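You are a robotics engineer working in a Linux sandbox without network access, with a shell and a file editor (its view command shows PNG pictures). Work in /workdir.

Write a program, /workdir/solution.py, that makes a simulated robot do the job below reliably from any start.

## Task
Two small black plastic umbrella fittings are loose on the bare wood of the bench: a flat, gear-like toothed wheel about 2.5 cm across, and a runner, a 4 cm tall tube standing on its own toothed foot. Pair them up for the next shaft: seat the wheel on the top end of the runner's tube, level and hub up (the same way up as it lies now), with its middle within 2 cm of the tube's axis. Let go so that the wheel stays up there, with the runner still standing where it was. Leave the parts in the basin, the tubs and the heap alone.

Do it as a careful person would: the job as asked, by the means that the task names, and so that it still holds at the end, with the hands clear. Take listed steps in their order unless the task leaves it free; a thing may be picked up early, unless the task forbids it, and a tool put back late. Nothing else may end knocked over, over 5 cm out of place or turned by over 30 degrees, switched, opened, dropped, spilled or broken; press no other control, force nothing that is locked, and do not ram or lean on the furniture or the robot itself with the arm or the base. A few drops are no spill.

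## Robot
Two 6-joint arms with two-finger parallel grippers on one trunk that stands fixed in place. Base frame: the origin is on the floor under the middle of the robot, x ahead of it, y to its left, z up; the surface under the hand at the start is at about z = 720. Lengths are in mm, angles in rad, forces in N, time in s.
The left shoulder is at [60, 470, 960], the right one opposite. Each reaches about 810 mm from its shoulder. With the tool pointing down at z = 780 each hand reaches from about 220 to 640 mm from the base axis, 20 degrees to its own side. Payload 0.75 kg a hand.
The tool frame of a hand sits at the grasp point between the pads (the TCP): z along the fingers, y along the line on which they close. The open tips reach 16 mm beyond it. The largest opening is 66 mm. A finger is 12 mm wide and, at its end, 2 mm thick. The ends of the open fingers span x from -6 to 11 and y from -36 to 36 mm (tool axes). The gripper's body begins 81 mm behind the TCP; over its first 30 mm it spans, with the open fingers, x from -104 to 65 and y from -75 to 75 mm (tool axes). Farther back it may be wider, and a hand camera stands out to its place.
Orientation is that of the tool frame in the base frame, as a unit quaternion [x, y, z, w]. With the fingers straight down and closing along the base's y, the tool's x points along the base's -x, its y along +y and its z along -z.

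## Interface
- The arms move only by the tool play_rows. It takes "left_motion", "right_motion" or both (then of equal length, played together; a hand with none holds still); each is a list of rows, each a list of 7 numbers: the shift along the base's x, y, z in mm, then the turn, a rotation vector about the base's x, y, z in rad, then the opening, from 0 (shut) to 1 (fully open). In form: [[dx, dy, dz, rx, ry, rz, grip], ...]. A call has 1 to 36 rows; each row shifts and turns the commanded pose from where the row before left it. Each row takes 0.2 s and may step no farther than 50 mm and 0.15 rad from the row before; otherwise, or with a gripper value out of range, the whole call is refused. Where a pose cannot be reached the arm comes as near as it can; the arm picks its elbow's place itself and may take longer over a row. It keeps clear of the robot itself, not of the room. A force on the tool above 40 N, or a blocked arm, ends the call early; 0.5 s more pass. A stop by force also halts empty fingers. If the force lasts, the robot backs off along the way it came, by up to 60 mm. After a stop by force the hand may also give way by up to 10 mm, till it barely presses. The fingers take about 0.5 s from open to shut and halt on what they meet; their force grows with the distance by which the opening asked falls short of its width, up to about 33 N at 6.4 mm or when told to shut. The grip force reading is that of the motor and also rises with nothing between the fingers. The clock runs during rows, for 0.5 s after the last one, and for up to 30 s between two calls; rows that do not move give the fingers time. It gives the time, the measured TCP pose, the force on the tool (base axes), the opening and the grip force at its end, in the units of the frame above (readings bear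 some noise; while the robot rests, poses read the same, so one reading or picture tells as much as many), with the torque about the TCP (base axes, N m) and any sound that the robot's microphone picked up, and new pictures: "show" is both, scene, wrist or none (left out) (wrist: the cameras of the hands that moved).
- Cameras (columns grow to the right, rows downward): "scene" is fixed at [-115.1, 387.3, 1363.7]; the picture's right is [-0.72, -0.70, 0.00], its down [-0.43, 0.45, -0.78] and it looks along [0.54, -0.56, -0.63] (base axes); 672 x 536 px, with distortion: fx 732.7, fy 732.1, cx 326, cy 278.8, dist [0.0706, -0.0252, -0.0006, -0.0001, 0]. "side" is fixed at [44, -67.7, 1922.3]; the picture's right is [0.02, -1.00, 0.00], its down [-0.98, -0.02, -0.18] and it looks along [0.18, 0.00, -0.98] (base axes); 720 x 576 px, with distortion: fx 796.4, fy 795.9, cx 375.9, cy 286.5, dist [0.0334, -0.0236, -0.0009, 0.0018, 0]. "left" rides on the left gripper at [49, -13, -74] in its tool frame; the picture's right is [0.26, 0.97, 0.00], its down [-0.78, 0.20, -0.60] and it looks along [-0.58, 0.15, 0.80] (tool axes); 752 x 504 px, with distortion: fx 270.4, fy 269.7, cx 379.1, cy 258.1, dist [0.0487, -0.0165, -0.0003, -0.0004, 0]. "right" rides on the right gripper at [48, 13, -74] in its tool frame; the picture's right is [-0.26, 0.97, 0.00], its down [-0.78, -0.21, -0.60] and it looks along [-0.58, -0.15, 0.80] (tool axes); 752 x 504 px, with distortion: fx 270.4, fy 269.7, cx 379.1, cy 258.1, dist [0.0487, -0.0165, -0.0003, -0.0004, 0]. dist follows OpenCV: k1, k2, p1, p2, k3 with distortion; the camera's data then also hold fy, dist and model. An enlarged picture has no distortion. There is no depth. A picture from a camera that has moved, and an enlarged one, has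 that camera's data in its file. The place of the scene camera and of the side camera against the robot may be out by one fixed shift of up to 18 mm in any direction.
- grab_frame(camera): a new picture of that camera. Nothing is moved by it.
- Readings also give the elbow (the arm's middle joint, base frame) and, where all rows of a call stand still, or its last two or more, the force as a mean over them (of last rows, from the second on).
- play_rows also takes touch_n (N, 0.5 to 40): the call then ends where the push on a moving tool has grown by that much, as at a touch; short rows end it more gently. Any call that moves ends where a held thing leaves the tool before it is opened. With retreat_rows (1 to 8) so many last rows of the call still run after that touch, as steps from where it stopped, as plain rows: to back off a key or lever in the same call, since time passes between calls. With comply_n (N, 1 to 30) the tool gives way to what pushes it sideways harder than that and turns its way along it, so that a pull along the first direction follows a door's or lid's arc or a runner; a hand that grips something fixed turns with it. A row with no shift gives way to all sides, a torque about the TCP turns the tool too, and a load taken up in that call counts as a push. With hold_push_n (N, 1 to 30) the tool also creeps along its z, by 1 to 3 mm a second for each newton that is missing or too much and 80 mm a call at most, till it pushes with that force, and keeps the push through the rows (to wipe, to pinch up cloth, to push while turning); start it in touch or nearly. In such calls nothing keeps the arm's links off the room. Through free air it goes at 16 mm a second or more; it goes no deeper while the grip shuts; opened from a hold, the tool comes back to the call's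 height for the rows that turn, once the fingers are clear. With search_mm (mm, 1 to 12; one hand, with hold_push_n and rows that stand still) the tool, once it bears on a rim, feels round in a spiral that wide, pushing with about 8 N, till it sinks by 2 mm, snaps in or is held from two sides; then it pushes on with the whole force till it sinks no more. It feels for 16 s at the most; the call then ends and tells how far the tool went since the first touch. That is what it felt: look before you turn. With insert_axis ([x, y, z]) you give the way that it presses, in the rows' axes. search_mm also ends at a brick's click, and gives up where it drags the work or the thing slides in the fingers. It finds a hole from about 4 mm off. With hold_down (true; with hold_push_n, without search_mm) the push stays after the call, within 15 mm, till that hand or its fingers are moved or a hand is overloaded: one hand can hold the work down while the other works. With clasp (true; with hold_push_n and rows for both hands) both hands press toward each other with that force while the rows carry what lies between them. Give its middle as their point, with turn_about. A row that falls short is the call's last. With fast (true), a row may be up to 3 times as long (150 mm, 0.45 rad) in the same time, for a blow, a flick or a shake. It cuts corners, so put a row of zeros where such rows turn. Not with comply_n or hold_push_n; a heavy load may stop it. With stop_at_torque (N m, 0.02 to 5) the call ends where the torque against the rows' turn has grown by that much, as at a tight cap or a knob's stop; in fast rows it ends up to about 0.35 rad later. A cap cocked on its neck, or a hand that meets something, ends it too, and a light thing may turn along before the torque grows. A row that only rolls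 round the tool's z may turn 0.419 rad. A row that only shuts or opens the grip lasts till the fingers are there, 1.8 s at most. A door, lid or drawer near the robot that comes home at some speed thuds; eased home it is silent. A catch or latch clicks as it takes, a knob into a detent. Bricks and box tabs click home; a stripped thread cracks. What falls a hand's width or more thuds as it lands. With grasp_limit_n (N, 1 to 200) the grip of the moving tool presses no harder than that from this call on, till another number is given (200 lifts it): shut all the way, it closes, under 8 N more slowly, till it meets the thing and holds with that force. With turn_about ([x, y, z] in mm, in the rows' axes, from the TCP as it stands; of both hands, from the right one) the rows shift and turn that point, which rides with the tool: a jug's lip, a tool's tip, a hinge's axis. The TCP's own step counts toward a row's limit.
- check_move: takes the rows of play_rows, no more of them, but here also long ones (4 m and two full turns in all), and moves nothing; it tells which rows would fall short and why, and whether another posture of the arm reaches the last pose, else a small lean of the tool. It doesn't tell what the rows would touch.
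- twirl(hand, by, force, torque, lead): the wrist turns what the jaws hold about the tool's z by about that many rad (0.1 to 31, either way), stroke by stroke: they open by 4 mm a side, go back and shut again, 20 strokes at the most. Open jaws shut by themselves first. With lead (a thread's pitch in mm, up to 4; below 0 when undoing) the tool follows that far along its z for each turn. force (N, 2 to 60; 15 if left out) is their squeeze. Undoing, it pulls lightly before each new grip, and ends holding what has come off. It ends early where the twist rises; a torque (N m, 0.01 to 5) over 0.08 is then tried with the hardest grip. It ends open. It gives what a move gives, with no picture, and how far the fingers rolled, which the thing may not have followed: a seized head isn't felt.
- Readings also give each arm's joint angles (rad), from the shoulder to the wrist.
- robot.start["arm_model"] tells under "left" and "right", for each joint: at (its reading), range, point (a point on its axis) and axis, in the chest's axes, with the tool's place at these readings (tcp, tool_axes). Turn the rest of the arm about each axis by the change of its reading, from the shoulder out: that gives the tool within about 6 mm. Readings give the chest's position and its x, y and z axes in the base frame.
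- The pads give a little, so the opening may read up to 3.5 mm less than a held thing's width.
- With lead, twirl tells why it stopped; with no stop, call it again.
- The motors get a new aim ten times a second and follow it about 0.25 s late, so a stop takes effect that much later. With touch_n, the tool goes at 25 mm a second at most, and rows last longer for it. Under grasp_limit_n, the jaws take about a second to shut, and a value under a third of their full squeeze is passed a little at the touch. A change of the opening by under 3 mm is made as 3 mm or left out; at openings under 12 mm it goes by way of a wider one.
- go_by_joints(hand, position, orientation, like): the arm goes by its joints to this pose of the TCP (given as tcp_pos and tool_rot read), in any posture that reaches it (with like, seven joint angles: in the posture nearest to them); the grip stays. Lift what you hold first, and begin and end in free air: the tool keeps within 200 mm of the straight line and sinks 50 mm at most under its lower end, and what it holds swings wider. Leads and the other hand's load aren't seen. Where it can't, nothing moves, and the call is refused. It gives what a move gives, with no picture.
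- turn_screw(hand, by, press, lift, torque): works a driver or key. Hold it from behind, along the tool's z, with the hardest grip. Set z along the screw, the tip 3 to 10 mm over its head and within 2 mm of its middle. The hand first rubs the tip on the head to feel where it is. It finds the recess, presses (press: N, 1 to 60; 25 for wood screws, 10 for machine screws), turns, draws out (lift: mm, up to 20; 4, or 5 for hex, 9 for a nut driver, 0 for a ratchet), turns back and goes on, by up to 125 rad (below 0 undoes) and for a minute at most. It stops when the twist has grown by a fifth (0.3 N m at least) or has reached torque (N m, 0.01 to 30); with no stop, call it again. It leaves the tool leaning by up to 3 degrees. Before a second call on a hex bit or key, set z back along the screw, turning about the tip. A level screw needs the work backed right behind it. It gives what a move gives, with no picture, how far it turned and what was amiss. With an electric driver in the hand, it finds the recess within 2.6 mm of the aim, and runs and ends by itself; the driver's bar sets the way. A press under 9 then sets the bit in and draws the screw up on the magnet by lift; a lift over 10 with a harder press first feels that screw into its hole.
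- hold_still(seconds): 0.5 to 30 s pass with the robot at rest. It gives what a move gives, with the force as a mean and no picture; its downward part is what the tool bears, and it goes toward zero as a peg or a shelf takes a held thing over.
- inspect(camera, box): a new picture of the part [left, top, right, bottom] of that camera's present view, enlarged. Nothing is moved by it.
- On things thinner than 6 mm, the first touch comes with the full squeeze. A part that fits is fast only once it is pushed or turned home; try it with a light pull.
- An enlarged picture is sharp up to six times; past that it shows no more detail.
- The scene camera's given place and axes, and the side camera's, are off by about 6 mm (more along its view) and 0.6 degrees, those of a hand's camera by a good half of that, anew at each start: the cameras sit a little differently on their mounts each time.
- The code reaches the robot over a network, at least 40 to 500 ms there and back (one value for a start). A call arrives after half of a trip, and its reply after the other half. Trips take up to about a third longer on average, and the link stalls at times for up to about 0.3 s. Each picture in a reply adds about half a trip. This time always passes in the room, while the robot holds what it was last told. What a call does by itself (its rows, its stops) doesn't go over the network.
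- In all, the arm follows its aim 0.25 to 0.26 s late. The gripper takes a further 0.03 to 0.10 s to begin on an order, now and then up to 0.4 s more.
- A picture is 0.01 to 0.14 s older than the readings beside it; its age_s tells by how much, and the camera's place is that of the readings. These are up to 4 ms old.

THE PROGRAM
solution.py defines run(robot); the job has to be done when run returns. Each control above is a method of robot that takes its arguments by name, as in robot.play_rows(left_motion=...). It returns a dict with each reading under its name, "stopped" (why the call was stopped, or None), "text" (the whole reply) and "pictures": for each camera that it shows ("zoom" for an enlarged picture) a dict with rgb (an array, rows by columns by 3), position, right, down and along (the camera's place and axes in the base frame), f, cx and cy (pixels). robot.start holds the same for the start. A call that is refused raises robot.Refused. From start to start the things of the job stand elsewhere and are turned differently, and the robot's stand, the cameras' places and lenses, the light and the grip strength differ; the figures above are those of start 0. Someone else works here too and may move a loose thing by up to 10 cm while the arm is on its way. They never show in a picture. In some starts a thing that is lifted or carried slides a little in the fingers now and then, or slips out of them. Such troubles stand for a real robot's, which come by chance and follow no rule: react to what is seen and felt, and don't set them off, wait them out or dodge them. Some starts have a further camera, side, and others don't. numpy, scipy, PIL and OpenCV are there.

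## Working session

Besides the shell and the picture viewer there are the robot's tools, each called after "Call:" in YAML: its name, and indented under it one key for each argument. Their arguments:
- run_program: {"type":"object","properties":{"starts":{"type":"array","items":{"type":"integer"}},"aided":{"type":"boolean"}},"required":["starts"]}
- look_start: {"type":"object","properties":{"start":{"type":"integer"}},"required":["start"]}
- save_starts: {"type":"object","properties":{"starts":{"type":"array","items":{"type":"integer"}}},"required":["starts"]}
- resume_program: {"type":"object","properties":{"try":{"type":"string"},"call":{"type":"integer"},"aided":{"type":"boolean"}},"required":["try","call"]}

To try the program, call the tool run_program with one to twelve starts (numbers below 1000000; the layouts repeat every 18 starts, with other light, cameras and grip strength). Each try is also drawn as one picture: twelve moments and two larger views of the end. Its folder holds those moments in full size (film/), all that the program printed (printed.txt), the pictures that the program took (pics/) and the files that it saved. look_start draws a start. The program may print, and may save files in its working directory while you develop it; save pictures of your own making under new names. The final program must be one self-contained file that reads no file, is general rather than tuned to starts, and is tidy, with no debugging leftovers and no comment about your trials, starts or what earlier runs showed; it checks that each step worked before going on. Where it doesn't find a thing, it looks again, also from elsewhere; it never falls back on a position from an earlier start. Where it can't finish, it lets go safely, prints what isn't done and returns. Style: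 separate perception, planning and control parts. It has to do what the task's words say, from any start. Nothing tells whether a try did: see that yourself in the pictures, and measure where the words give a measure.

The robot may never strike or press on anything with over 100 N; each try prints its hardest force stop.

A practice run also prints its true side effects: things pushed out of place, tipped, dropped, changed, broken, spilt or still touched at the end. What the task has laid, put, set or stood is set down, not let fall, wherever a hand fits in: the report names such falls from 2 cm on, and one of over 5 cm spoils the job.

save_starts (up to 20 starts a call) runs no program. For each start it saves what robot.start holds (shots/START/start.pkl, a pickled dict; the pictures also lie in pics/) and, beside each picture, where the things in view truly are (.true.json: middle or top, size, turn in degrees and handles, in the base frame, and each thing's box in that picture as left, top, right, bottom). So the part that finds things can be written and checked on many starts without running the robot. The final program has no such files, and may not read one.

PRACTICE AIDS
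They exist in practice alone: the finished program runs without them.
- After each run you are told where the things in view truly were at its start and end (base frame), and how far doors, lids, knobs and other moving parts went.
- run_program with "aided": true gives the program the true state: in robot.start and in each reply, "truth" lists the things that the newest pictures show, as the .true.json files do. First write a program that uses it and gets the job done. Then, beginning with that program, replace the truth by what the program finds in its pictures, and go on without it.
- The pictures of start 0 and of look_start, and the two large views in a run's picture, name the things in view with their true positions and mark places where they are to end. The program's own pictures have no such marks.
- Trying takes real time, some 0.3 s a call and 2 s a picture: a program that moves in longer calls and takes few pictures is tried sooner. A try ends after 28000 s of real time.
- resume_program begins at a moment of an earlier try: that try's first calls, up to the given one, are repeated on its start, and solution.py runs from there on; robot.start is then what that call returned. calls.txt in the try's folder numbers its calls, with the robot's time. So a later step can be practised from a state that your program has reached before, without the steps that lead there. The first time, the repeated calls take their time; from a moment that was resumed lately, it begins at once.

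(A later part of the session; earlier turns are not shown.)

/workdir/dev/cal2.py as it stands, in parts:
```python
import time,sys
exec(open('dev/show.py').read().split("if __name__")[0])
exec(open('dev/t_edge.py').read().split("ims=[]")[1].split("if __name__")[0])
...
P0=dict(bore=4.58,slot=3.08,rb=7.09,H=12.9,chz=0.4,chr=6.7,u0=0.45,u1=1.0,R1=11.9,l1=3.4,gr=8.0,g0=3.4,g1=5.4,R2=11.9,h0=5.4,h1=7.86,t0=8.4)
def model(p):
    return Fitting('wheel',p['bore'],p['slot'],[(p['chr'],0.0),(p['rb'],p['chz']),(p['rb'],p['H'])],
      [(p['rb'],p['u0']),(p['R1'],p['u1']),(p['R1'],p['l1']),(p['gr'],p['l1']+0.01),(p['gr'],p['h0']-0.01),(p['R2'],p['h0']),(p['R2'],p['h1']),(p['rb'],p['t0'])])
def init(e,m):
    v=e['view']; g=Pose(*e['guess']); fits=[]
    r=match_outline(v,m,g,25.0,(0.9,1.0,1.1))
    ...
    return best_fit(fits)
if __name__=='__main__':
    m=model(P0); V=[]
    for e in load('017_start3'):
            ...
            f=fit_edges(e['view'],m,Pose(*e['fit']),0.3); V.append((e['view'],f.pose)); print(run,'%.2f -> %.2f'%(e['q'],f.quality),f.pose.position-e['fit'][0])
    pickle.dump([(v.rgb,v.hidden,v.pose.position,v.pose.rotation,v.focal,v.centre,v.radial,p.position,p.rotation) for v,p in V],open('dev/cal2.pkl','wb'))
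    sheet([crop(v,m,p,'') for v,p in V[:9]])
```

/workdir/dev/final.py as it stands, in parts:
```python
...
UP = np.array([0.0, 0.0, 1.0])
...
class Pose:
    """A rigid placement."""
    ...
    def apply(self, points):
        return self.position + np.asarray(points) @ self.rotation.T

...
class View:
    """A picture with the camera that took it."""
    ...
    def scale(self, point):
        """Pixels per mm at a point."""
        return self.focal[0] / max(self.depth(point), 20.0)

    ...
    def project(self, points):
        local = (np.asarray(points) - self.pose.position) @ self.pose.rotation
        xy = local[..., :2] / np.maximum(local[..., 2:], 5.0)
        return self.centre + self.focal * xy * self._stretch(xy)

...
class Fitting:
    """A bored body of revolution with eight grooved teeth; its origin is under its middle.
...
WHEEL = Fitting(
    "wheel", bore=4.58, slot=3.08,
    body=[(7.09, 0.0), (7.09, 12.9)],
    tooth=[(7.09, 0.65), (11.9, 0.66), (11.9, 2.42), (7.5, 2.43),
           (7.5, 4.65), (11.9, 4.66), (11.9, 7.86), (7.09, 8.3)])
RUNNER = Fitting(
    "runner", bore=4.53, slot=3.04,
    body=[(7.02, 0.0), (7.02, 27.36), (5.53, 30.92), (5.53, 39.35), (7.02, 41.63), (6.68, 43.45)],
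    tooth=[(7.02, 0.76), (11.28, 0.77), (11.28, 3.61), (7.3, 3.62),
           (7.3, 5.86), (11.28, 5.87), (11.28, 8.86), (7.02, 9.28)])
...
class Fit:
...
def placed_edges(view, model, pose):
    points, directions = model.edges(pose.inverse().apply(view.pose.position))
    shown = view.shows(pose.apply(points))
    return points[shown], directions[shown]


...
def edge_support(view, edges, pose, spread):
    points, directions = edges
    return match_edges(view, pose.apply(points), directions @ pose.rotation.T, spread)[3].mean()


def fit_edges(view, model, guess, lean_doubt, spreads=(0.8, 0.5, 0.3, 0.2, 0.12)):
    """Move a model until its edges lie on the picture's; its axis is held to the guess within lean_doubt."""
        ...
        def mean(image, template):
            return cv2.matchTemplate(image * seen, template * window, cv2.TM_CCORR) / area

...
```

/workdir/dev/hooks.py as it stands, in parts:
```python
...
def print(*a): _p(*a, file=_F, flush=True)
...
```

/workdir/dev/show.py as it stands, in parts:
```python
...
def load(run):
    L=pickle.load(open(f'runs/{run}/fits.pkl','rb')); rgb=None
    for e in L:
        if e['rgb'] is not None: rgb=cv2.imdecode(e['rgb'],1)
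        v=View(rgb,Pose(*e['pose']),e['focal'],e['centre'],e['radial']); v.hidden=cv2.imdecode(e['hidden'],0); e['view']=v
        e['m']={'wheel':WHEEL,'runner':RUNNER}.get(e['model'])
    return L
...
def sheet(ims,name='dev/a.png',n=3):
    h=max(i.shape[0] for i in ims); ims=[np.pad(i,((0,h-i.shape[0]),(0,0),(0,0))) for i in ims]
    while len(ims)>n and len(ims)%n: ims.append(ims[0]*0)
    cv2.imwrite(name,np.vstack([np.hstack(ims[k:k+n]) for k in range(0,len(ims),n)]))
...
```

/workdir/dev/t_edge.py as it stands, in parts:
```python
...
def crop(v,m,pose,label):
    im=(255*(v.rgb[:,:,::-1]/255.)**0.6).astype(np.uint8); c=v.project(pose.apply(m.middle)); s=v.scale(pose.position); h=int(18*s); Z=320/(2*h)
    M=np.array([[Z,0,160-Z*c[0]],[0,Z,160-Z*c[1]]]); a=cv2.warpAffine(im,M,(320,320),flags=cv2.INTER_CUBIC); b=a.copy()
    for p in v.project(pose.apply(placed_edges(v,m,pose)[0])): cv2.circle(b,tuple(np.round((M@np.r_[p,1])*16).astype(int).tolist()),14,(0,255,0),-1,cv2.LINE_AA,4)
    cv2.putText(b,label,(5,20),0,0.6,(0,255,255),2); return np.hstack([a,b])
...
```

View /workdir/dev/a.png

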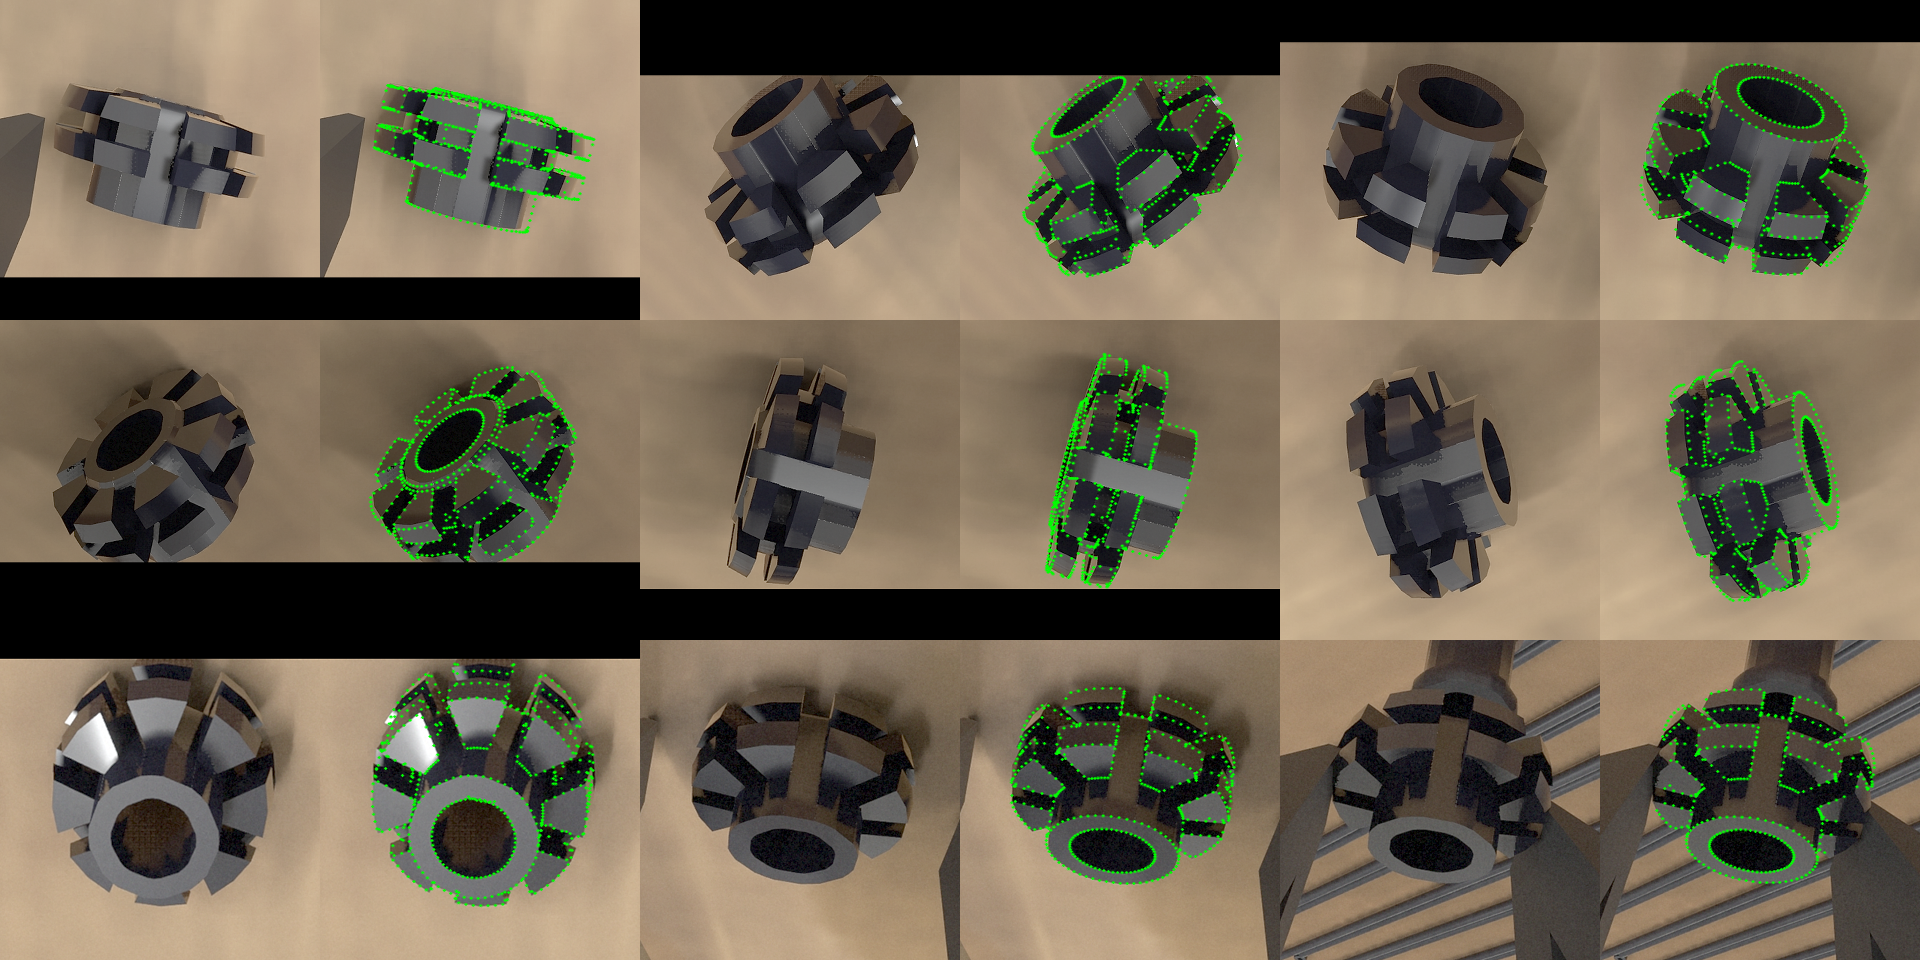

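```bash
cd /workdir && cat > dev/cal3.py <<'E'
exec(open('dev/cal2.py').read().split("if __name__=='__main__':\n    m=")[0])
V=[]
for rgb,hid,p,r,f,c,rad,wp,wr in pickle.load(open('dev/cal2.pkl','rb')):
    v=View(rgb,Pose(p,r),f,c,rad); v.hidden=hid; V.append([v,Pose(wp,wr)])
keys='bore slot rb H chz chr u0 u1 R1 l1 gr h0 h1 t0'.split()
W=np.array([2.0]*6+[1.0]*(len(V)-6)); W/=W.sum()
def sup(p,sp):
    m=model(p); return np.array([edge_support(v,placed_edges(v,m,q),q,sp) for v,q in V])
p=dict(P0)
for it,(sp,st) in enumerate([(0.4,0.3),(0.3,0.2),(0.2,0.15),(0.2,0.1),(0.15,0.1),(0.12,0.07),(0.12,0.05),(0.12,0.05),(0.12,0.03),(0.12,0.03)]):
    m=model(p)
    for x in V: x[1]=fit_edges(x[0],m,x[1],0.3,(0.5,0.3,0.2,0.12)).pose
    best=sup(p,sp)@W
    for k in keys:
        for d in (st,-st):
            moved=False
            while True:
                q=dict(p); q[k]+=d
                if q['chz']<0.02 or q['chr']>q['rb']: break
                s=sup(q,sp)@W
                if s>best+1e-4: p,best,moved=q,s,True
                else: break
            if moved: break
    print(it,'%.3f'%best,{k:round(p[k],2) for k in keys},flush=True)
m=model(p); fits=[fit_edges(v,m,q,0.3) for v,q in V]; print(np.round([f.quality for f in fits],2).tolist())
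print(np.round([fit_edges(v,WHEEL,q,0.3).quality for v,q in V],2).tolist())
print(np.array([f.pose.position for f in fits[:6]]))
print(np.array([f.pose.position-fit_edges(v,WHEEL,f.pose,0.3).pose.position for f,(v,q) in zip(fits,V)][6:]))
sheet([crop(v,m,f.pose,'%.2f'%f.quality) for f,(v,q) in list(zip(fits,V))[:9]])
E
time python3 dev/cal3.py
```

```text
0 0.514 {'bore': 4.58, 'slot': 3.08, 'rb': 7.09, 'H': 12.9, 'chz': 0.4, 'chr': 6.1, 'u0': 0.45, 'u1': 1.0, 'R1': 11.9, 'l1': 3.1, 'gr': 9.2, 'h0': 5.1, 'h1': 7.86, 't0': 8.4}
1 0.503 {'bore': 4.58, 'slot': 3.08, 'rb': 7.09, 'H': 12.9, 'chz': 0.4, 'chr': 6.1, 'u0': 0.45, 'u1': 0.8, 'R1': 11.9, 'l1': 3.1, 'gr': 9.2, 'h0': 5.1, 'h1': 8.06, 't0': 8.4}
2 0.482 {'bore': 4.58, 'slot': 3.08, 'rb': 7.09, 'H': 12.9, 'chz': 0.4, 'chr': 6.1, 'u0': 0.45, 'u1': 0.8, 'R1': 11.9, 'l1': 2.95, 'gr': 9.05, 'h0': 5.25, 'h1': 8.06, 't0': 8.4}
3 0.483 {'bore': 4.58, 'slot': 3.08, 'rb': 6.99, 'H': 12.9, 'chz': 0.4, 'chr': 6.2, 'u0': 0.45, 'u1': 0.8, 'R1': 11.9, 'l1': 2.95, 'gr': 9.05, 'h0': 5.25, 'h1': 8.06, 't0': 8.4}
4 0.464 {'bore': 4.58, 'slot': 3.08, 'rb': 6.99, 'H': 12.9, 'chz': 0.4, 'chr': 6.2, 'u0': 0.45, 'u1': 0.8, 'R1': 11.9, 'l1': 2.95, 'gr': 9.05, 'h0': 5.25, 'h1': 8.06, 't0': 8.4}
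5 0.453 {'bore': 4.51, 'slot': 3.01, 'rb': 6.99, 'H': 12.9, 'chz': 0.4, 'chr': 6.2, 'u0': 0.45, 'u1': 0.8, 'R1': 11.9, 'l1': 2.95, 'gr': 9.05, 'h0': 5.18, 'h1': 7.99, 't0': 8.4}
6 0.455 {'bore': 4.51, 'slot': 3.01, 'rb': 6.99, 'H': 12.9, 'chz': 0.4, 'chr': 6.15, 'u0': 0.45, 'u1': 0.8, 'R1': 11.95, 'l1': 3.0, 'gr': 9.05, 'h0': 5.18, 'h1': 7.99, 't0': 8.4}
7 0.455 {'bore': 4.51, 'slot': 3.01, 'rb': 6.99, 'H': 12.9, 'chz': 0.4, 'chr': 6.15, 'u0': 0.45, 'u1': 0.8, 'R1': 11.95, 'l1': 3.0, 'gr': 9.05, 'h0': 5.18, 'h1': 7.99, 't0': 8.4}
8 0.456 {'bore': 4.51, 'slot': 3.01, 'rb': 6.99, 'H': 12.9, 'chz': 0.4, 'chr': 6.15, 'u0': 0.45, 'u1': 0.8, 'R1': 11.98, 'l1': 3.03, 'gr': 9.08, 'h0': 5.18, 'h1': 7.99, 't0': 8.4}
9 0.456 {'bore': 4.51, 'slot': 3.01, 'rb': 6.99, 'H': 12.9, 'chz': 0.4, 'chr': 6.15, 'u0': 0.45, 'u1': 0.8, 'R1': 12.01, 'l1': 3.03, 'gr': 9.08, 'h0': 5.18, 'h1': 7.99, 't0': 8.4}
[0.36, 0.45, 0.48, 0.36, 0.39, 0.41, 0.56, 0.5, 0.47, 0.51, 0.49, 0.47, 0.51, 0.48, 0.48, 0.5, 0.48, 0.49, 0.5, 0.49, 0.49]
[0.27, 0.39, 0.47, 0.31, 0.31, 0.35, 0.57, 0.5, 0.47, 0.52, 0.49, 0.5, 0.52, 0.5, 0.51, 0.5, 0.48, 0.51, 0.52, 0.49, 0.5]
[[352.6 -15.3 728. ]
 [354.9 -15.9 727.5]
 [354.6 -16.2 727.5]
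 [356.9 -14.5 730.6]
 [357.5 -14.8 730. ]
 [356.5 -15.5 727.5]]
[[ 0.2  1.2  1.5]
 [ 0.4  1.6  0.9]
 [-0.9  1.3  0.9]
 [-0.7  1.5  1.8]
 [-0.6 -0.3  0.7]
 [-0.7 -0.4  0.7]
 [-0.6  0.2  1. ]
 [-1.   0.2  0.8]
 [-0.8  0.6  0.8]
 [-1.3 -0.4  1.5]
 [-1.4 -0.5  0.9]
 [-0.9  1.1  0.8]
 [-0.1 -0.1  0.4]
 [-0.  -0.1  0.4]
 [-0.1 -0.1  0.7]]
real	0m33.396s
user	0m33.437s
sys	0m0.164s
```

View /workdir/dev/a.png

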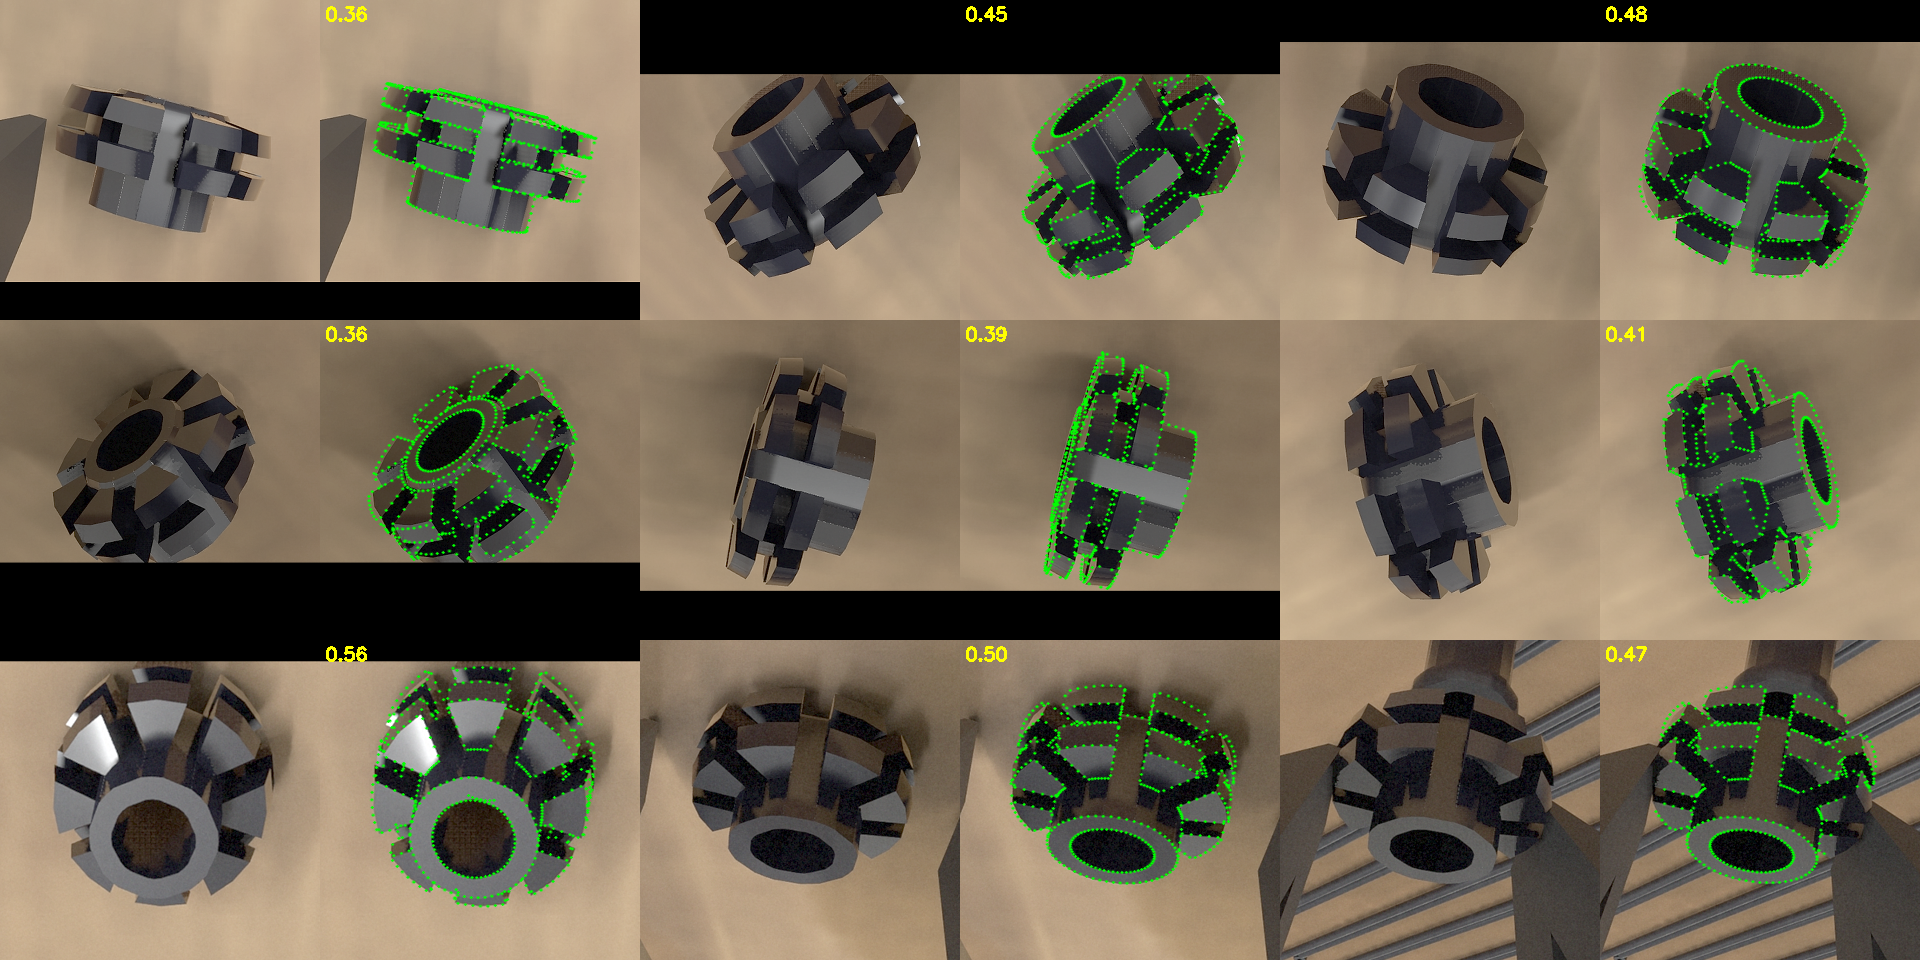

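```bash
cd /workdir && cat > dev/cal4.py <<'E'
exec(open('dev/cal3.py').read().split("keys=")[0])
def big(v,m,pose,label,S=640):
    im=(255*(v.rgb[:,:,::-1]/255.)**0.5).astype(np.uint8); c=v.project(pose.apply(m.middle)); s=v.scale(pose.position); h=int(15*s); Z=S/(2*h)
    M=np.array([[Z,0,S/2-Z*c[0]],[0,Z,S/2-Z*c[1]]]); b=cv2.warpAffine(im,M,(S,S),flags=cv2.INTER_CUBIC)
    for p in v.project(pose.apply(placed_edges(v,m,pose)[0])): cv2.circle(b,tuple(np.round((M@np.r_[p,1])*16).astype(int).tolist()),20,(0,255,0),-1,cv2.LINE_AA,4)
    cv2.putText(b,label,(5,20),0,0.6,(0,255,255),2); return b
p=dict(P0,bore=4.5,slot=3.0,rb=7.0,H=13.0,chz=0.4,chr=6.2,u0=0.45,u1=0.8,R1=12.0,R2=12.0,l1=3.0,gr=9.0,h0=5.2,h1=8.0,t0=8.4)
keys='slot H chz chr u0 u1 R1 R2 l1 gr h0 h1 t0 bore'.split()
W=np.array([2.0]*6+[1.0]*(len(V)-6)); W/=W.sum()
def score(p,upd=False):
    m=model(p); fs=[fit_edges(v,m,q,0.3,(0.2,0.12)) for v,q in V]
    if upd:
        for x,f in zip(V,fs): x[1]=f.pose
    return np.array([f.quality for f in fs])@W
m=model(p)
for x in V: x[1]=fit_edges(x[0],m,x[1],0.3,(0.8,0.5,0.3,0.2,0.12)).pose
best=score(p,True); print(best)
for st in (0.25,0.12,0.12,0.06):
    for k in keys:
        for d in (st,-st):
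            moved=False
            while True:
                q=dict(p); q[k]+=d
                if q['chz']<0.02 or q['chr']>q['rb']: break
                s=score(q)
                if s>best+3e-4: p,moved=q,True; best=max(s,score(p,True))
                else: break
            if moved: break
    print('%.3f'%best,{k:round(p[k],2) for k in keys},flush=True)
m=model(p); fits=[fit_edges(v,m,q,0.3) for v,q in V]; print(np.round([f.quality for f in fits],2).tolist())
print(np.array([f.pose.position for f in fits[:6]]))
print(np.array([f.pose.position-fit_edges(v,WHEEL,f.pose,0.3).pose.position for f,(v,q) in zip(fits,V)][6:]).mean(0))
sheet([big(V[k][0],m,fits[k].pose,'%.2f'%fits[k].quality) for k in (0,3,4,5,1,7)])
E
time python3 dev/cal4.py
```

```text
0.44721986323324087
0.457 {'slot': 3.0, 'H': 13.0, 'chz': 0.4, 'chr': 6.2, 'u0': 0.45, 'u1': 0.8, 'R1': 12.0, 'R2': 11.75, 'l1': 3.0, 'gr': 9.0, 'h0': 5.2, 'h1': 8.0, 't0': 8.4, 'bore': 4.5}
0.461 {'slot': 3.0, 'H': 13.0, 'chz': 0.4, 'chr': 6.2, 'u0': 0.45, 'u1': 0.8, 'R1': 12.0, 'R2': 11.75, 'l1': 3.12, 'gr': 9.12, 'h0': 5.2, 'h1': 8.12, 't0': 8.52, 'bore': 4.5}
0.464 {'slot': 3.0, 'H': 13.12, 'chz': 0.4, 'chr': 6.2, 'u0': 0.45, 'u1': 0.92, 'R1': 12.0, 'R2': 11.75, 'l1': 3.12, 'gr': 9.12, 'h0': 5.2, 'h1': 8.12, 't0': 8.52, 'bore': 4.5}
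0.467 {'slot': 3.0, 'H': 13.06, 'chz': 0.46, 'chr': 6.2, 'u0': 0.45, 'u1': 0.92, 'R1': 12.0, 'R2': 11.75, 'l1': 3.18, 'gr': 9.12, 'h0': 5.2, 'h1': 8.12, 't0': 8.52, 'bore': 4.5}
[0.37, 0.45, 0.49, 0.38, 0.4, 0.41, 0.58, 0.51, 0.47, 0.53, 0.5, 0.48, 0.53, 0.49, 0.49, 0.5, 0.48, 0.5, 0.52, 0.51, 0.51]
[[352.6 -15.3 727.6]
 [354.9 -16.1 727.6]
 [354.6 -16.3 727.6]
 [357.  -14.4 730.4]
 [357.7 -14.9 729.8]
 [356.4 -15.6 727.5]]
[-0.7  0.4  1.1]
real	0m44.658s
user	0m44.715s
sys	0m0.152s
```

View /workdir/dev/a.png

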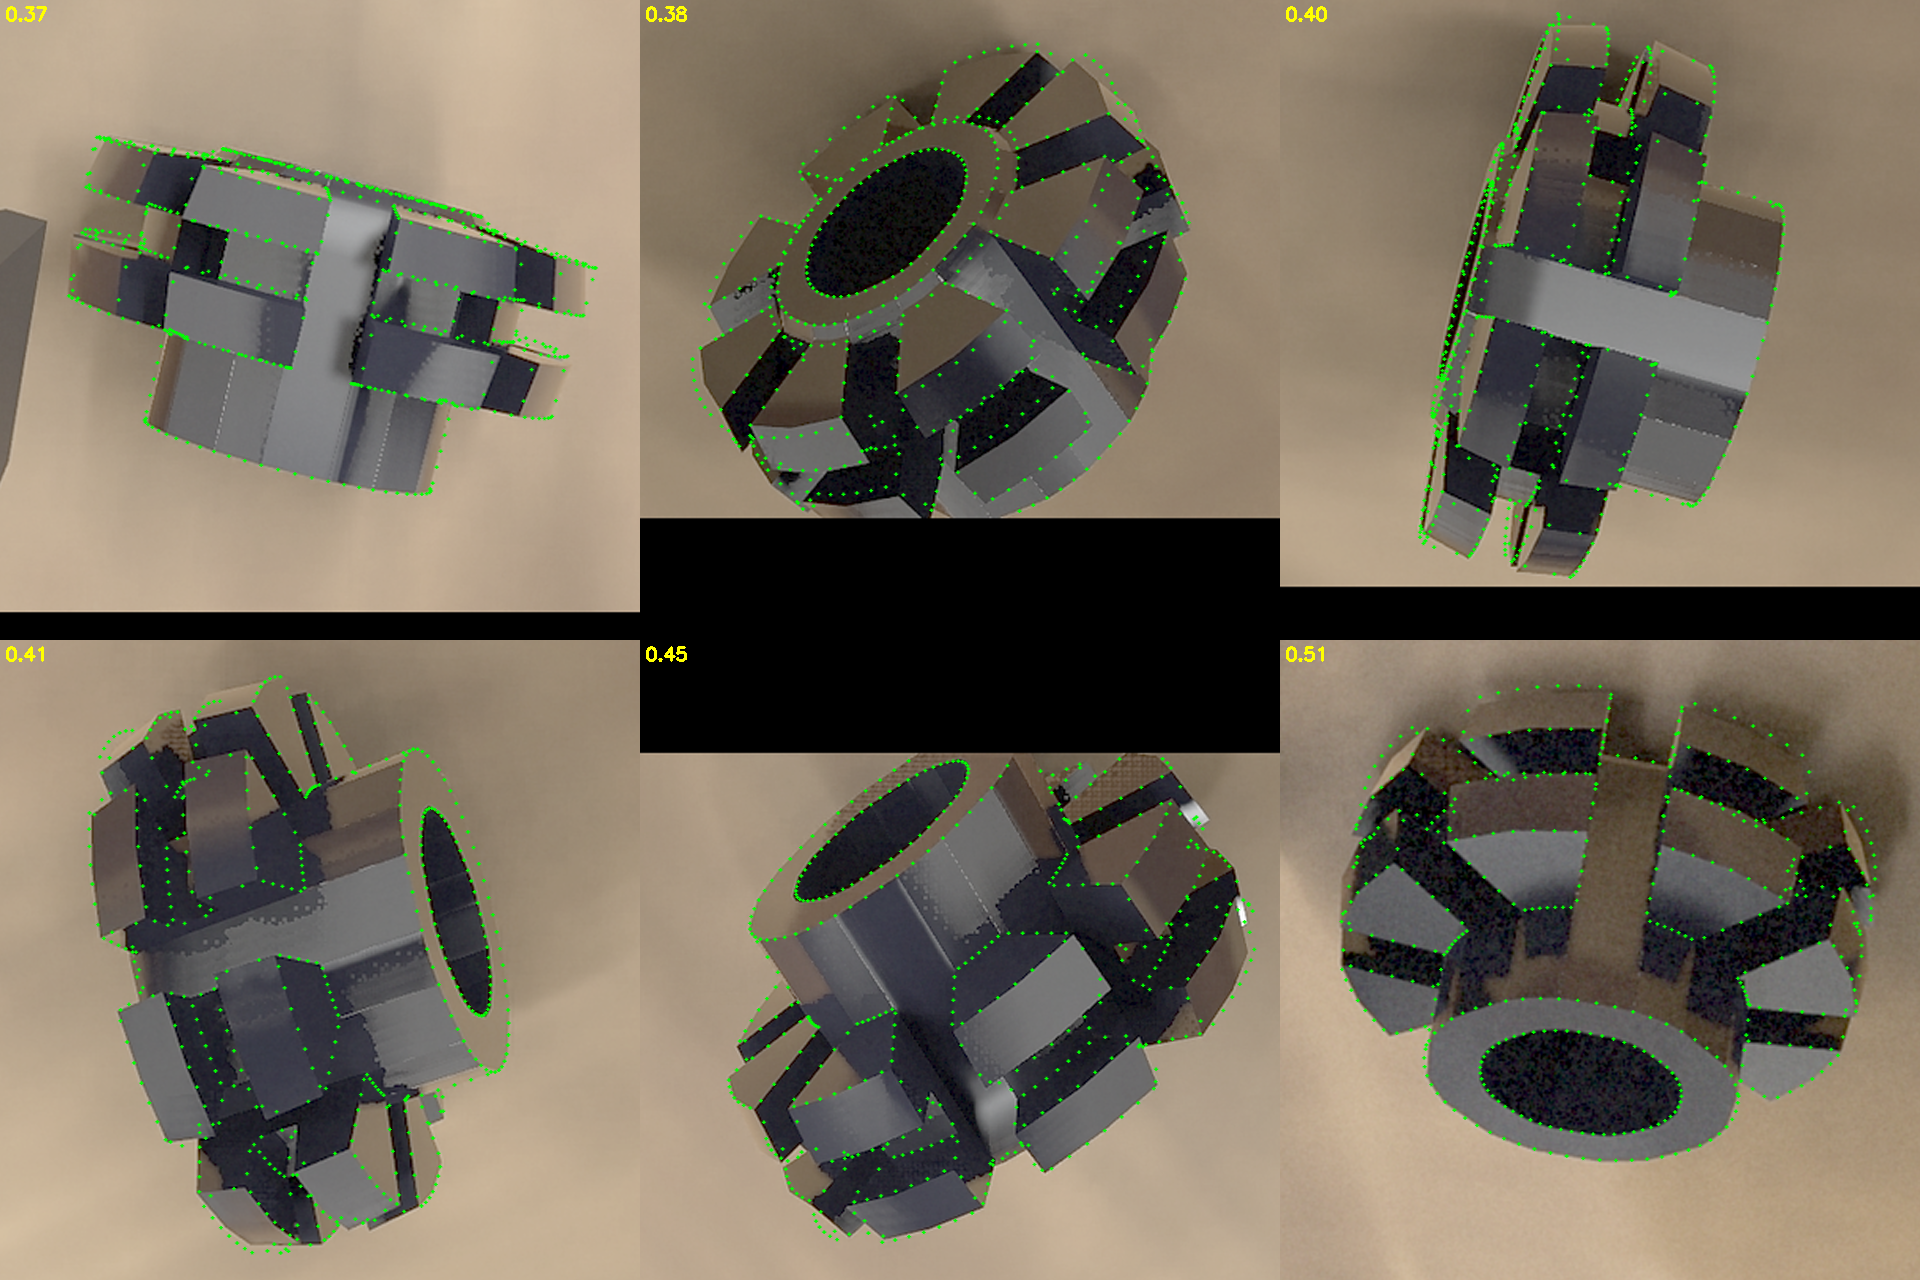

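```bash
cd /workdir && python3 - <<'E'
s=open('dev/cal4.py').read()
s=s.replace("p=dict(P0,bore=4.5,slot=3.0,rb=7.0,H=13.0,chz=0.4,chr=6.2,u0=0.45,u1=0.8,R1=12.0,R2=12.0,l1=3.0,gr=9.0,h0=5.2,h1=8.0,t0=8.4)\nkeys='slot H chz chr u0 u1 R1 R2 l1 gr h0 h1 t0 bore'.split()",
'''def model(p):
    return Fitting('wheel',p['bore'],p['slot'],[(p['chr'],0.0),(p['rb'],p['chz']),(p['rb'],p['H'])],
      [(p['rb'],p['u0']),(p['R0'],p['u1']),(p['R1'],p['l1']),(p['gr'],p['l0']),(p['gr'],p['h2']),(p['R2'],p['h0']),(p['R3'],p['h1']),(p['rb'],p['t0'])])
p=dict(P0,bore=4.5,slot=3.0,rb=7.0,H=13.0,chz=0.5,chr=6.2,u0=0.5,u1=0.6,R0=11.5,R1=12.0,R2=12.0,R3=11.6,l1=3.0,l0=3.1,h2=5.1,gr=9.0,h0=5.2,h1=8.1,t0=8.5)
keys='R0 u1 R3 h1 R1 R2 l1 h0 l0 h2 gr slot H chz chr u0 t0 bore'.split()''')
s=s.replace("if q['chz']<0.02 or","if q['l0']<=q['l1'] or q['h2']>=q['h0'] or q['u1']<=q['u0'] or q['chz']<0.02 or")
s=s.replace("(0.25,0.12,0.12,0.06)","(0.25,0.12,0.12,0.12,0.06,0.06)")
open('dev/cal5.py','w').write(s)
E
time python3 dev/cal5.py
```

```text
0.47618984933623676
0.496 {'R0': 11.5, 'u1': 0.85, 'R3': 11.6, 'h1': 8.1, 'R1': 12.0, 'R2': 12.0, 'l1': 3.0, 'h0': 5.45, 'l0': 3.35, 'h2': 5.35, 'gr': 9.0, 'slot': 3.0, 'H': 13.0, 'chz': 1.0, 'chr': 6.2, 'u0': 0.5, 't0': 8.5, 'bore': 4.5}
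0.503 {'R0': 11.5, 'u1': 0.85, 'R3': 11.72, 'h1': 8.1, 'R1': 11.88, 'R2': 12.12, 'l1': 3.0, 'h0': 5.45, 'l0': 3.35, 'h2': 5.35, 'gr': 9.12, 'slot': 3.0, 'H': 13.0, 'chz': 1.0, 'chr': 6.2, 'u0': 0.5, 't0': 8.5, 'bore': 4.5}
0.510 {'R0': 11.5, 'u1': 0.85, 'R3': 11.72, 'h1': 8.1, 'R1': 12.0, 'R2': 12.12, 'l1': 3.12, 'h0': 5.45, 'l0': 3.35, 'h2': 5.35, 'gr': 9.12, 'slot': 3.0, 'H': 13.0, 'chz': 1.0, 'chr': 6.2, 'u0': 0.5, 't0': 8.5, 'bore': 4.5}
0.510 {'R0': 11.5, 'u1': 0.85, 'R3': 11.72, 'h1': 8.1, 'R1': 12.0, 'R2': 12.12, 'l1': 3.12, 'h0': 5.45, 'l0': 3.35, 'h2': 5.35, 'gr': 9.12, 'slot': 3.0, 'H': 13.0, 'chz': 1.0, 'chr': 6.2, 'u0': 0.5, 't0': 8.5, 'bore': 4.5}
0.513 {'R0': 11.5, 'u1': 0.85, 'R3': 11.72, 'h1': 8.1, 'R1': 12.0, 'R2': 12.12, 'l1': 3.12, 'h0': 5.51, 'l0': 3.35, 'h2': 5.41, 'gr': 9.12, 'slot': 3.0, 'H': 13.06, 'chz': 0.94, 'chr': 6.2, 'u0': 0.5, 't0': 8.5, 'bore': 4.5}
0.514 {'R0': 11.5, 'u1': 0.85, 'R3': 11.72, 'h1': 8.1, 'R1': 12.0, 'R2': 12.12, 'l1': 3.18, 'h0': 5.51, 'l0': 3.35, 'h2': 5.41, 'gr': 9.12, 'slot': 3.0, 'H': 13.06, 'chz': 0.94, 'chr': 6.2, 'u0': 0.5, 't0': 8.56, 'bore': 4.5}
[0.43, 0.5, 0.54, 0.49, 0.44, 0.45, 0.62, 0.53, 0.51, 0.56, 0.54, 0.52, 0.58, 0.53, 0.55, 0.54, 0.52, 0.54, 0.56, 0.53, 0.54]
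[[352.6 -15.3 727.7]
 [355.  -16.  728.1]
 [354.5 -16.2 727.9]
 [357.  -14.4 730.4]
 [357.7 -15.  729.8]
 [356.2 -15.5 727.9]]
[-0.7  0.4  1.2]
real	1m27.591s
user	1m27.619s
sys	0m0.176s
```

View /workdir/dev/a.png

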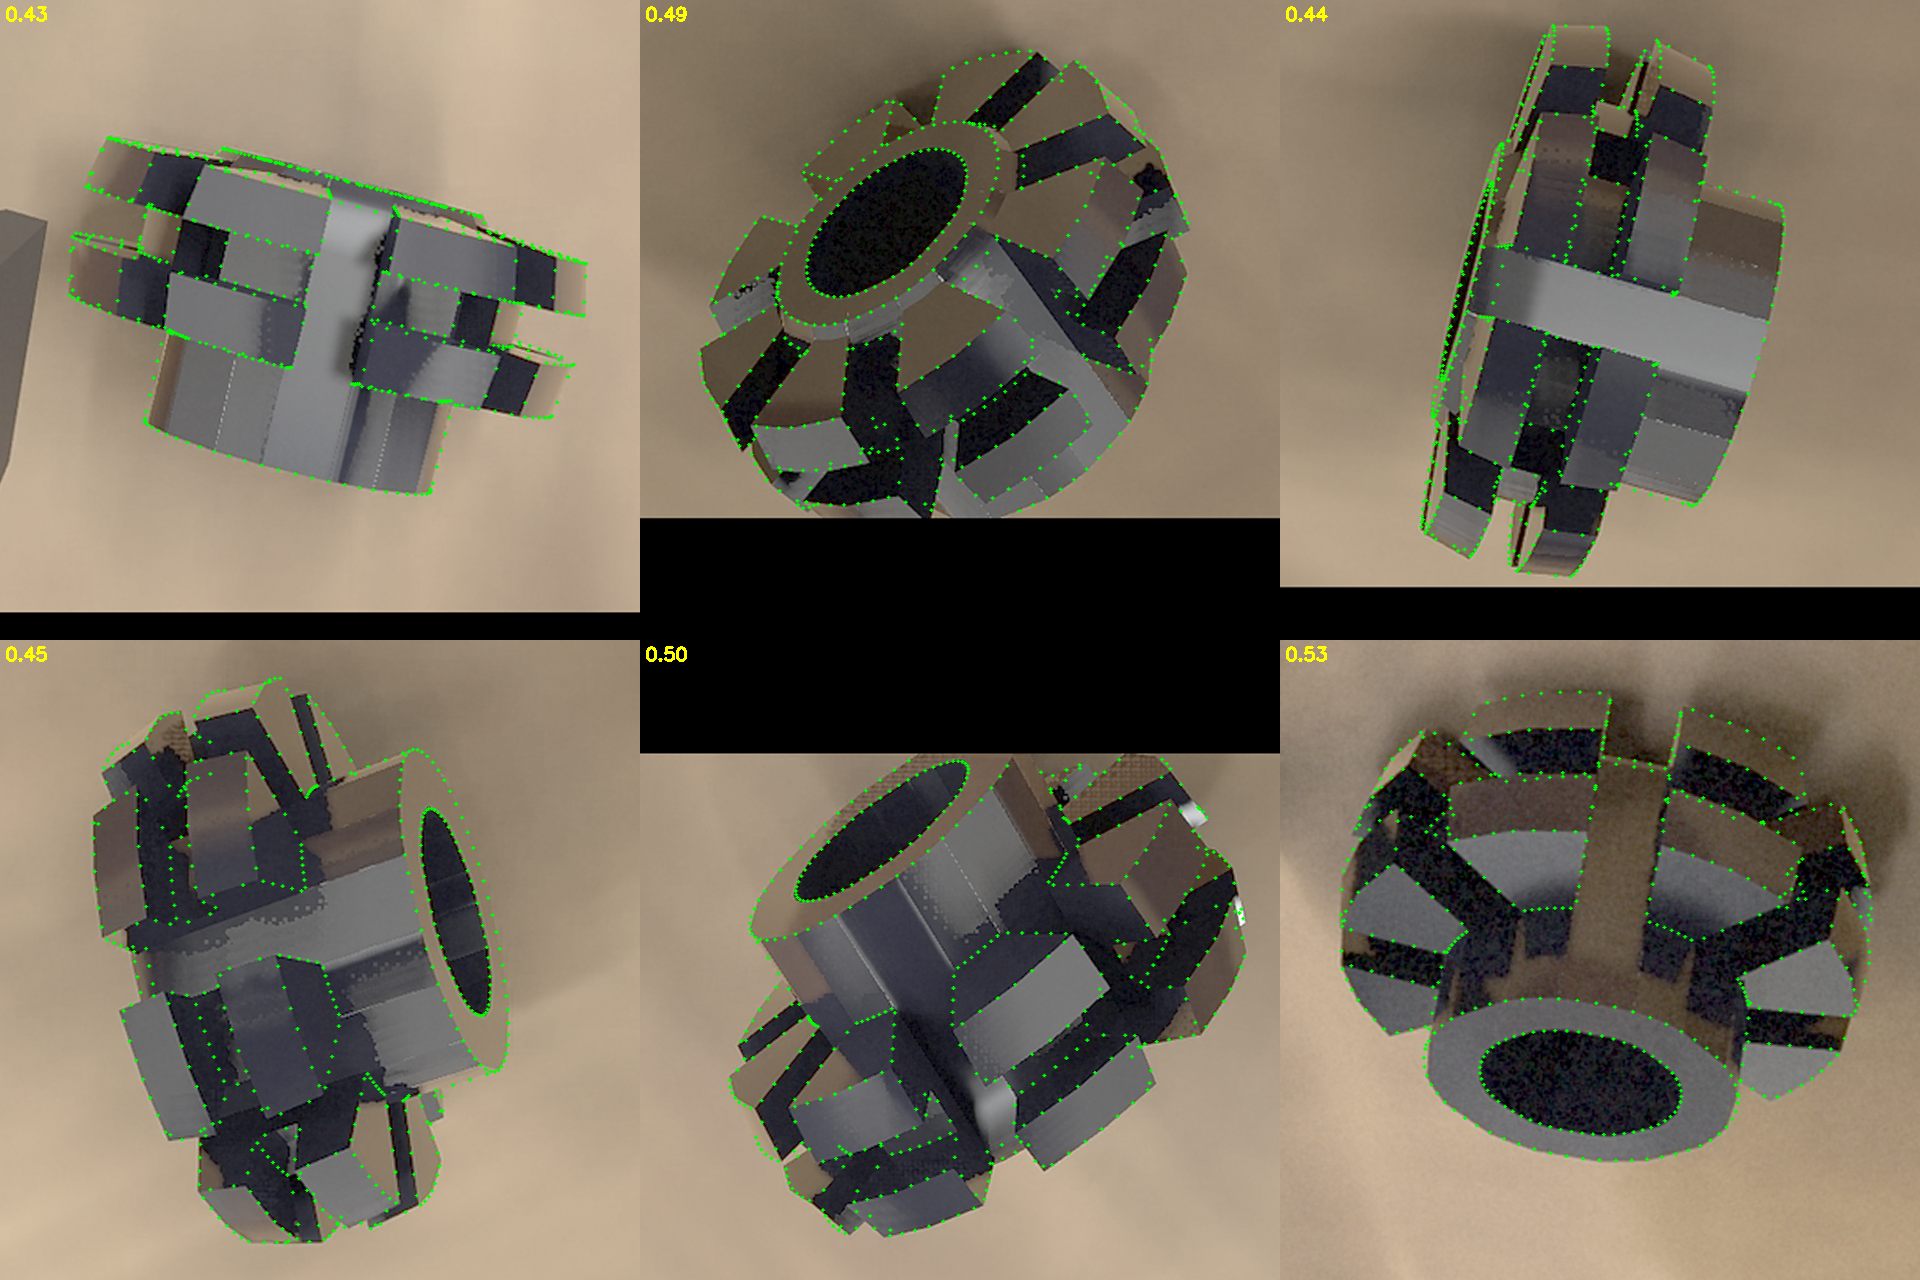

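```bash
cd /workdir && cat > dev/cal6.py <<'E'
exec(open('dev/show.py').read().split("if __name__")[0])
exec('def big'+open('dev/cal4.py').read().split("def big")[1].split("p=dict")[0].replace('15*s','27*s'))
import glob
V=[]
for run in sorted(glob.glob('runs/01[36]_*')):
    es=[e for e in load(run[5:]) if e['model']=='runner' and e['q']>0.42 and e['view'].scale(e['fit'][0])>5.8]
    if es: V.append([es[0]['view'],Pose(*es[0]['fit'])])
    if len(es)>2 and len(V)%2: V.append([es[-2]['view'],Pose(*es[-2]['fit'])])
print(len(V),[round(v.scale(q.position),1) for v,q in V])
def model(p):
    return Fitting('runner',p['bore'],p['slot'],[(p['chr'],0.0),(7.0,p['chz']),(7.0,p['z1']),(p['rn'],p['z2']),(p['rn'],p['z3']),(p['rk'],p['z4']),(p['rt'],p['H'])],
      [(7.0,p['u0']),(p['R0'],p['u1']),(p['R1'],p['l1']),(p['gr'],p['l0']),(p['gr'],p['h2']),(p['R2'],p['h0']),(p['R3'],p['h1']),(7.0,p['t0'])])
p=dict(bore=4.5,slot=3.0,chr=6.2,chz=0.95,z1=27.3,rn=5.5,z2=30.85,z3=39.25,rk=7.0,z4=41.55,rt=6.65,H=43.35,u0=0.5,u1=0.85,R0=11.0,R1=11.4,l1=3.6,l0=3.7,gr=8.6,h2=5.8,R2=11.5,h0=5.9,R3=11.15,h1=8.85,t0=9.25)
keys='R0 u1 R3 h1 R1 R2 l1 h0 l0 h2 gr t0 slot z1 z2 z3 z4 rn rk rt H bore ALL'.split()
def score(p,upd=False):
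    m=model(p); fs=[fit_edges(v,m,q,0.3,(0.2,0.12)) for v,q in V]
    if upd:
        for x,f in zip(V,fs): x[1]=f.pose
    return np.mean([f.quality for f in fs])
old=[fit_edges(v,RUNNER,q,0.3) for v,q in V]; print('old',np.mean([f.quality for f in old]))
m=model(p)
for x in V: x[1]=fit_edges(x[0],m,x[1],0.3,(0.8,0.5,0.3,0.2,0.12)).pose
best=score(p,True); print(best)
for st in (0.25,0.12,0.12,0.06):
    for k in keys:
        for d in (st,-st):
            moved=False
            while True:
                q=dict(p)
                for kk in (['z1','z2','z3','z4','H'] if k=='ALL' else [k]): q[kk]+=d
                if k=='l1': q['l0']+=d
                if k=='h0': q['h2']+=d
                if q['l0']<=q['l1'] or q['h2']>=q['h0'] or q['u1']<=q['u0']: break
                s=score(q)
                if s>best+3e-4: p,moved=q,True; best=max(s,score(p,True))
                else: break
            if moved: break
    print('%.3f'%best,{k:round(p[k],2) for k in p},flush=True)
m=model(p); fits=[fit_edges(v,m,q,0.3) for v,q in V]; print(np.round([f.quality for f in fits],2).tolist())
print(np.array([f.pose.apply(UP*m.height)-o.pose.apply(UP*RUNNER.height) for f,o in zip(fits,old)]).mean(0))
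sheet([big(V[k][0],m,fits[k].pose,'%.2f'%fits[k].quality) for k in (0,3,7)])
E
time python3 dev/cal6.py
```

```text
30 [np.float64(5.8), np.float64(6.6), np.float64(7.0), np.float64(6.8), np.float64(5.8), np.float64(6.7), np.float64(6.4), np.float64(6.7), np.float64(6.9), np.float64(6.7), np.float64(6.0), np.float64(6.9), np.float64(6.9), np.float64(6.7), np.float64(6.7), np.float64(6.7), np.float64(6.9), np.float64(6.9), np.float64(6.9), np.float64(6.8), np.float64(7.0), np.float64(6.9), np.float64(6.7), np.float64(6.6), np.float64(6.9), np.float64(6.6), np.float64(7.3), np.float64(6.8), np.float64(7.2), np.float64(6.9)]
old 0.49872237538448694
0.5011826167164175
0.517 {'bore': 4.5, 'slot': 3.0, 'chr': 6.2, 'chz': 0.95, 'z1': 27.05, 'rn': 5.5, 'z2': 30.85, 'z3': 39.0, 'rk': 7.0, 'z4': 41.3, 'rt': 6.65, 'H': 43.1, 'u0': 0.5, 'u1': 0.85, 'R0': 11.25, 'R1': 11.4, 'l1': 3.6, 'l0': 4.2, 'gr': 8.85, 'h2': 6.05, 'R2': 11.5, 'h0': 6.15, 'R3': 11.15, 'h1': 8.6, 't0': 9.25}
0.519 {'bore': 4.5, 'slot': 3.0, 'chr': 6.2, 'chz': 0.95, 'z1': 27.05, 'rn': 5.5, 'z2': 30.85, 'z3': 39.0, 'rk': 7.0, 'z4': 41.3, 'rt': 6.65, 'H': 43.1, 'u0': 0.5, 'u1': 0.85, 'R0': 11.25, 'R1': 11.4, 'l1': 3.72, 'l0': 4.32, 'gr': 8.85, 'h2': 6.05, 'R2': 11.5, 'h0': 6.15, 'R3': 11.15, 'h1': 8.72, 't0': 9.25}
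0.519 {'bore': 4.5, 'slot': 3.0, 'chr': 6.2, 'chz': 0.95, 'z1': 27.05, 'rn': 5.5, 'z2': 30.85, 'z3': 39.0, 'rk': 7.0, 'z4': 41.3, 'rt': 6.65, 'H': 43.1, 'u0': 0.5, 'u1': 0.85, 'R0': 11.25, 'R1': 11.4, 'l1': 3.72, 'l0': 4.32, 'gr': 8.85, 'h2': 6.05, 'R2': 11.5, 'h0': 6.15, 'R3': 11.15, 'h1': 8.72, 't0': 9.25}
0.521 {'bore': 4.5, 'slot': 3.06, 'chr': 6.2, 'chz': 0.95, 'z1': 27.11, 'rn': 5.56, 'z2': 30.85, 'z3': 39.0, 'rk': 7.0, 'z4': 41.3, 'rt': 6.59, 'H': 43.1, 'u0': 0.5, 'u1': 0.85, 'R0': 11.19, 'R1': 11.4, 'l1': 3.72, 'l0': 4.32, 'gr': 8.85, 'h2': 6.05, 'R2': 11.5, 'h0': 6.15, 'R3': 11.15, 'h1': 8.72, 't0': 9.25}
[0.56, 0.5, 0.56, 0.51, 0.59, 0.47, 0.57, 0.51, 0.57, 0.53, 0.57, 0.48, 0.55, 0.52, 0.53, 0.49, 0.52, 0.49, 0.53, 0.48, 0.55, 0.52, 0.49, 0.49, 0.55, 0.48, 0.5, 0.49, 0.55, 0.51]
[0.  0.1 0.5]
real	2m33.330s
user	2m33.150s
sys	0m0.320s
```

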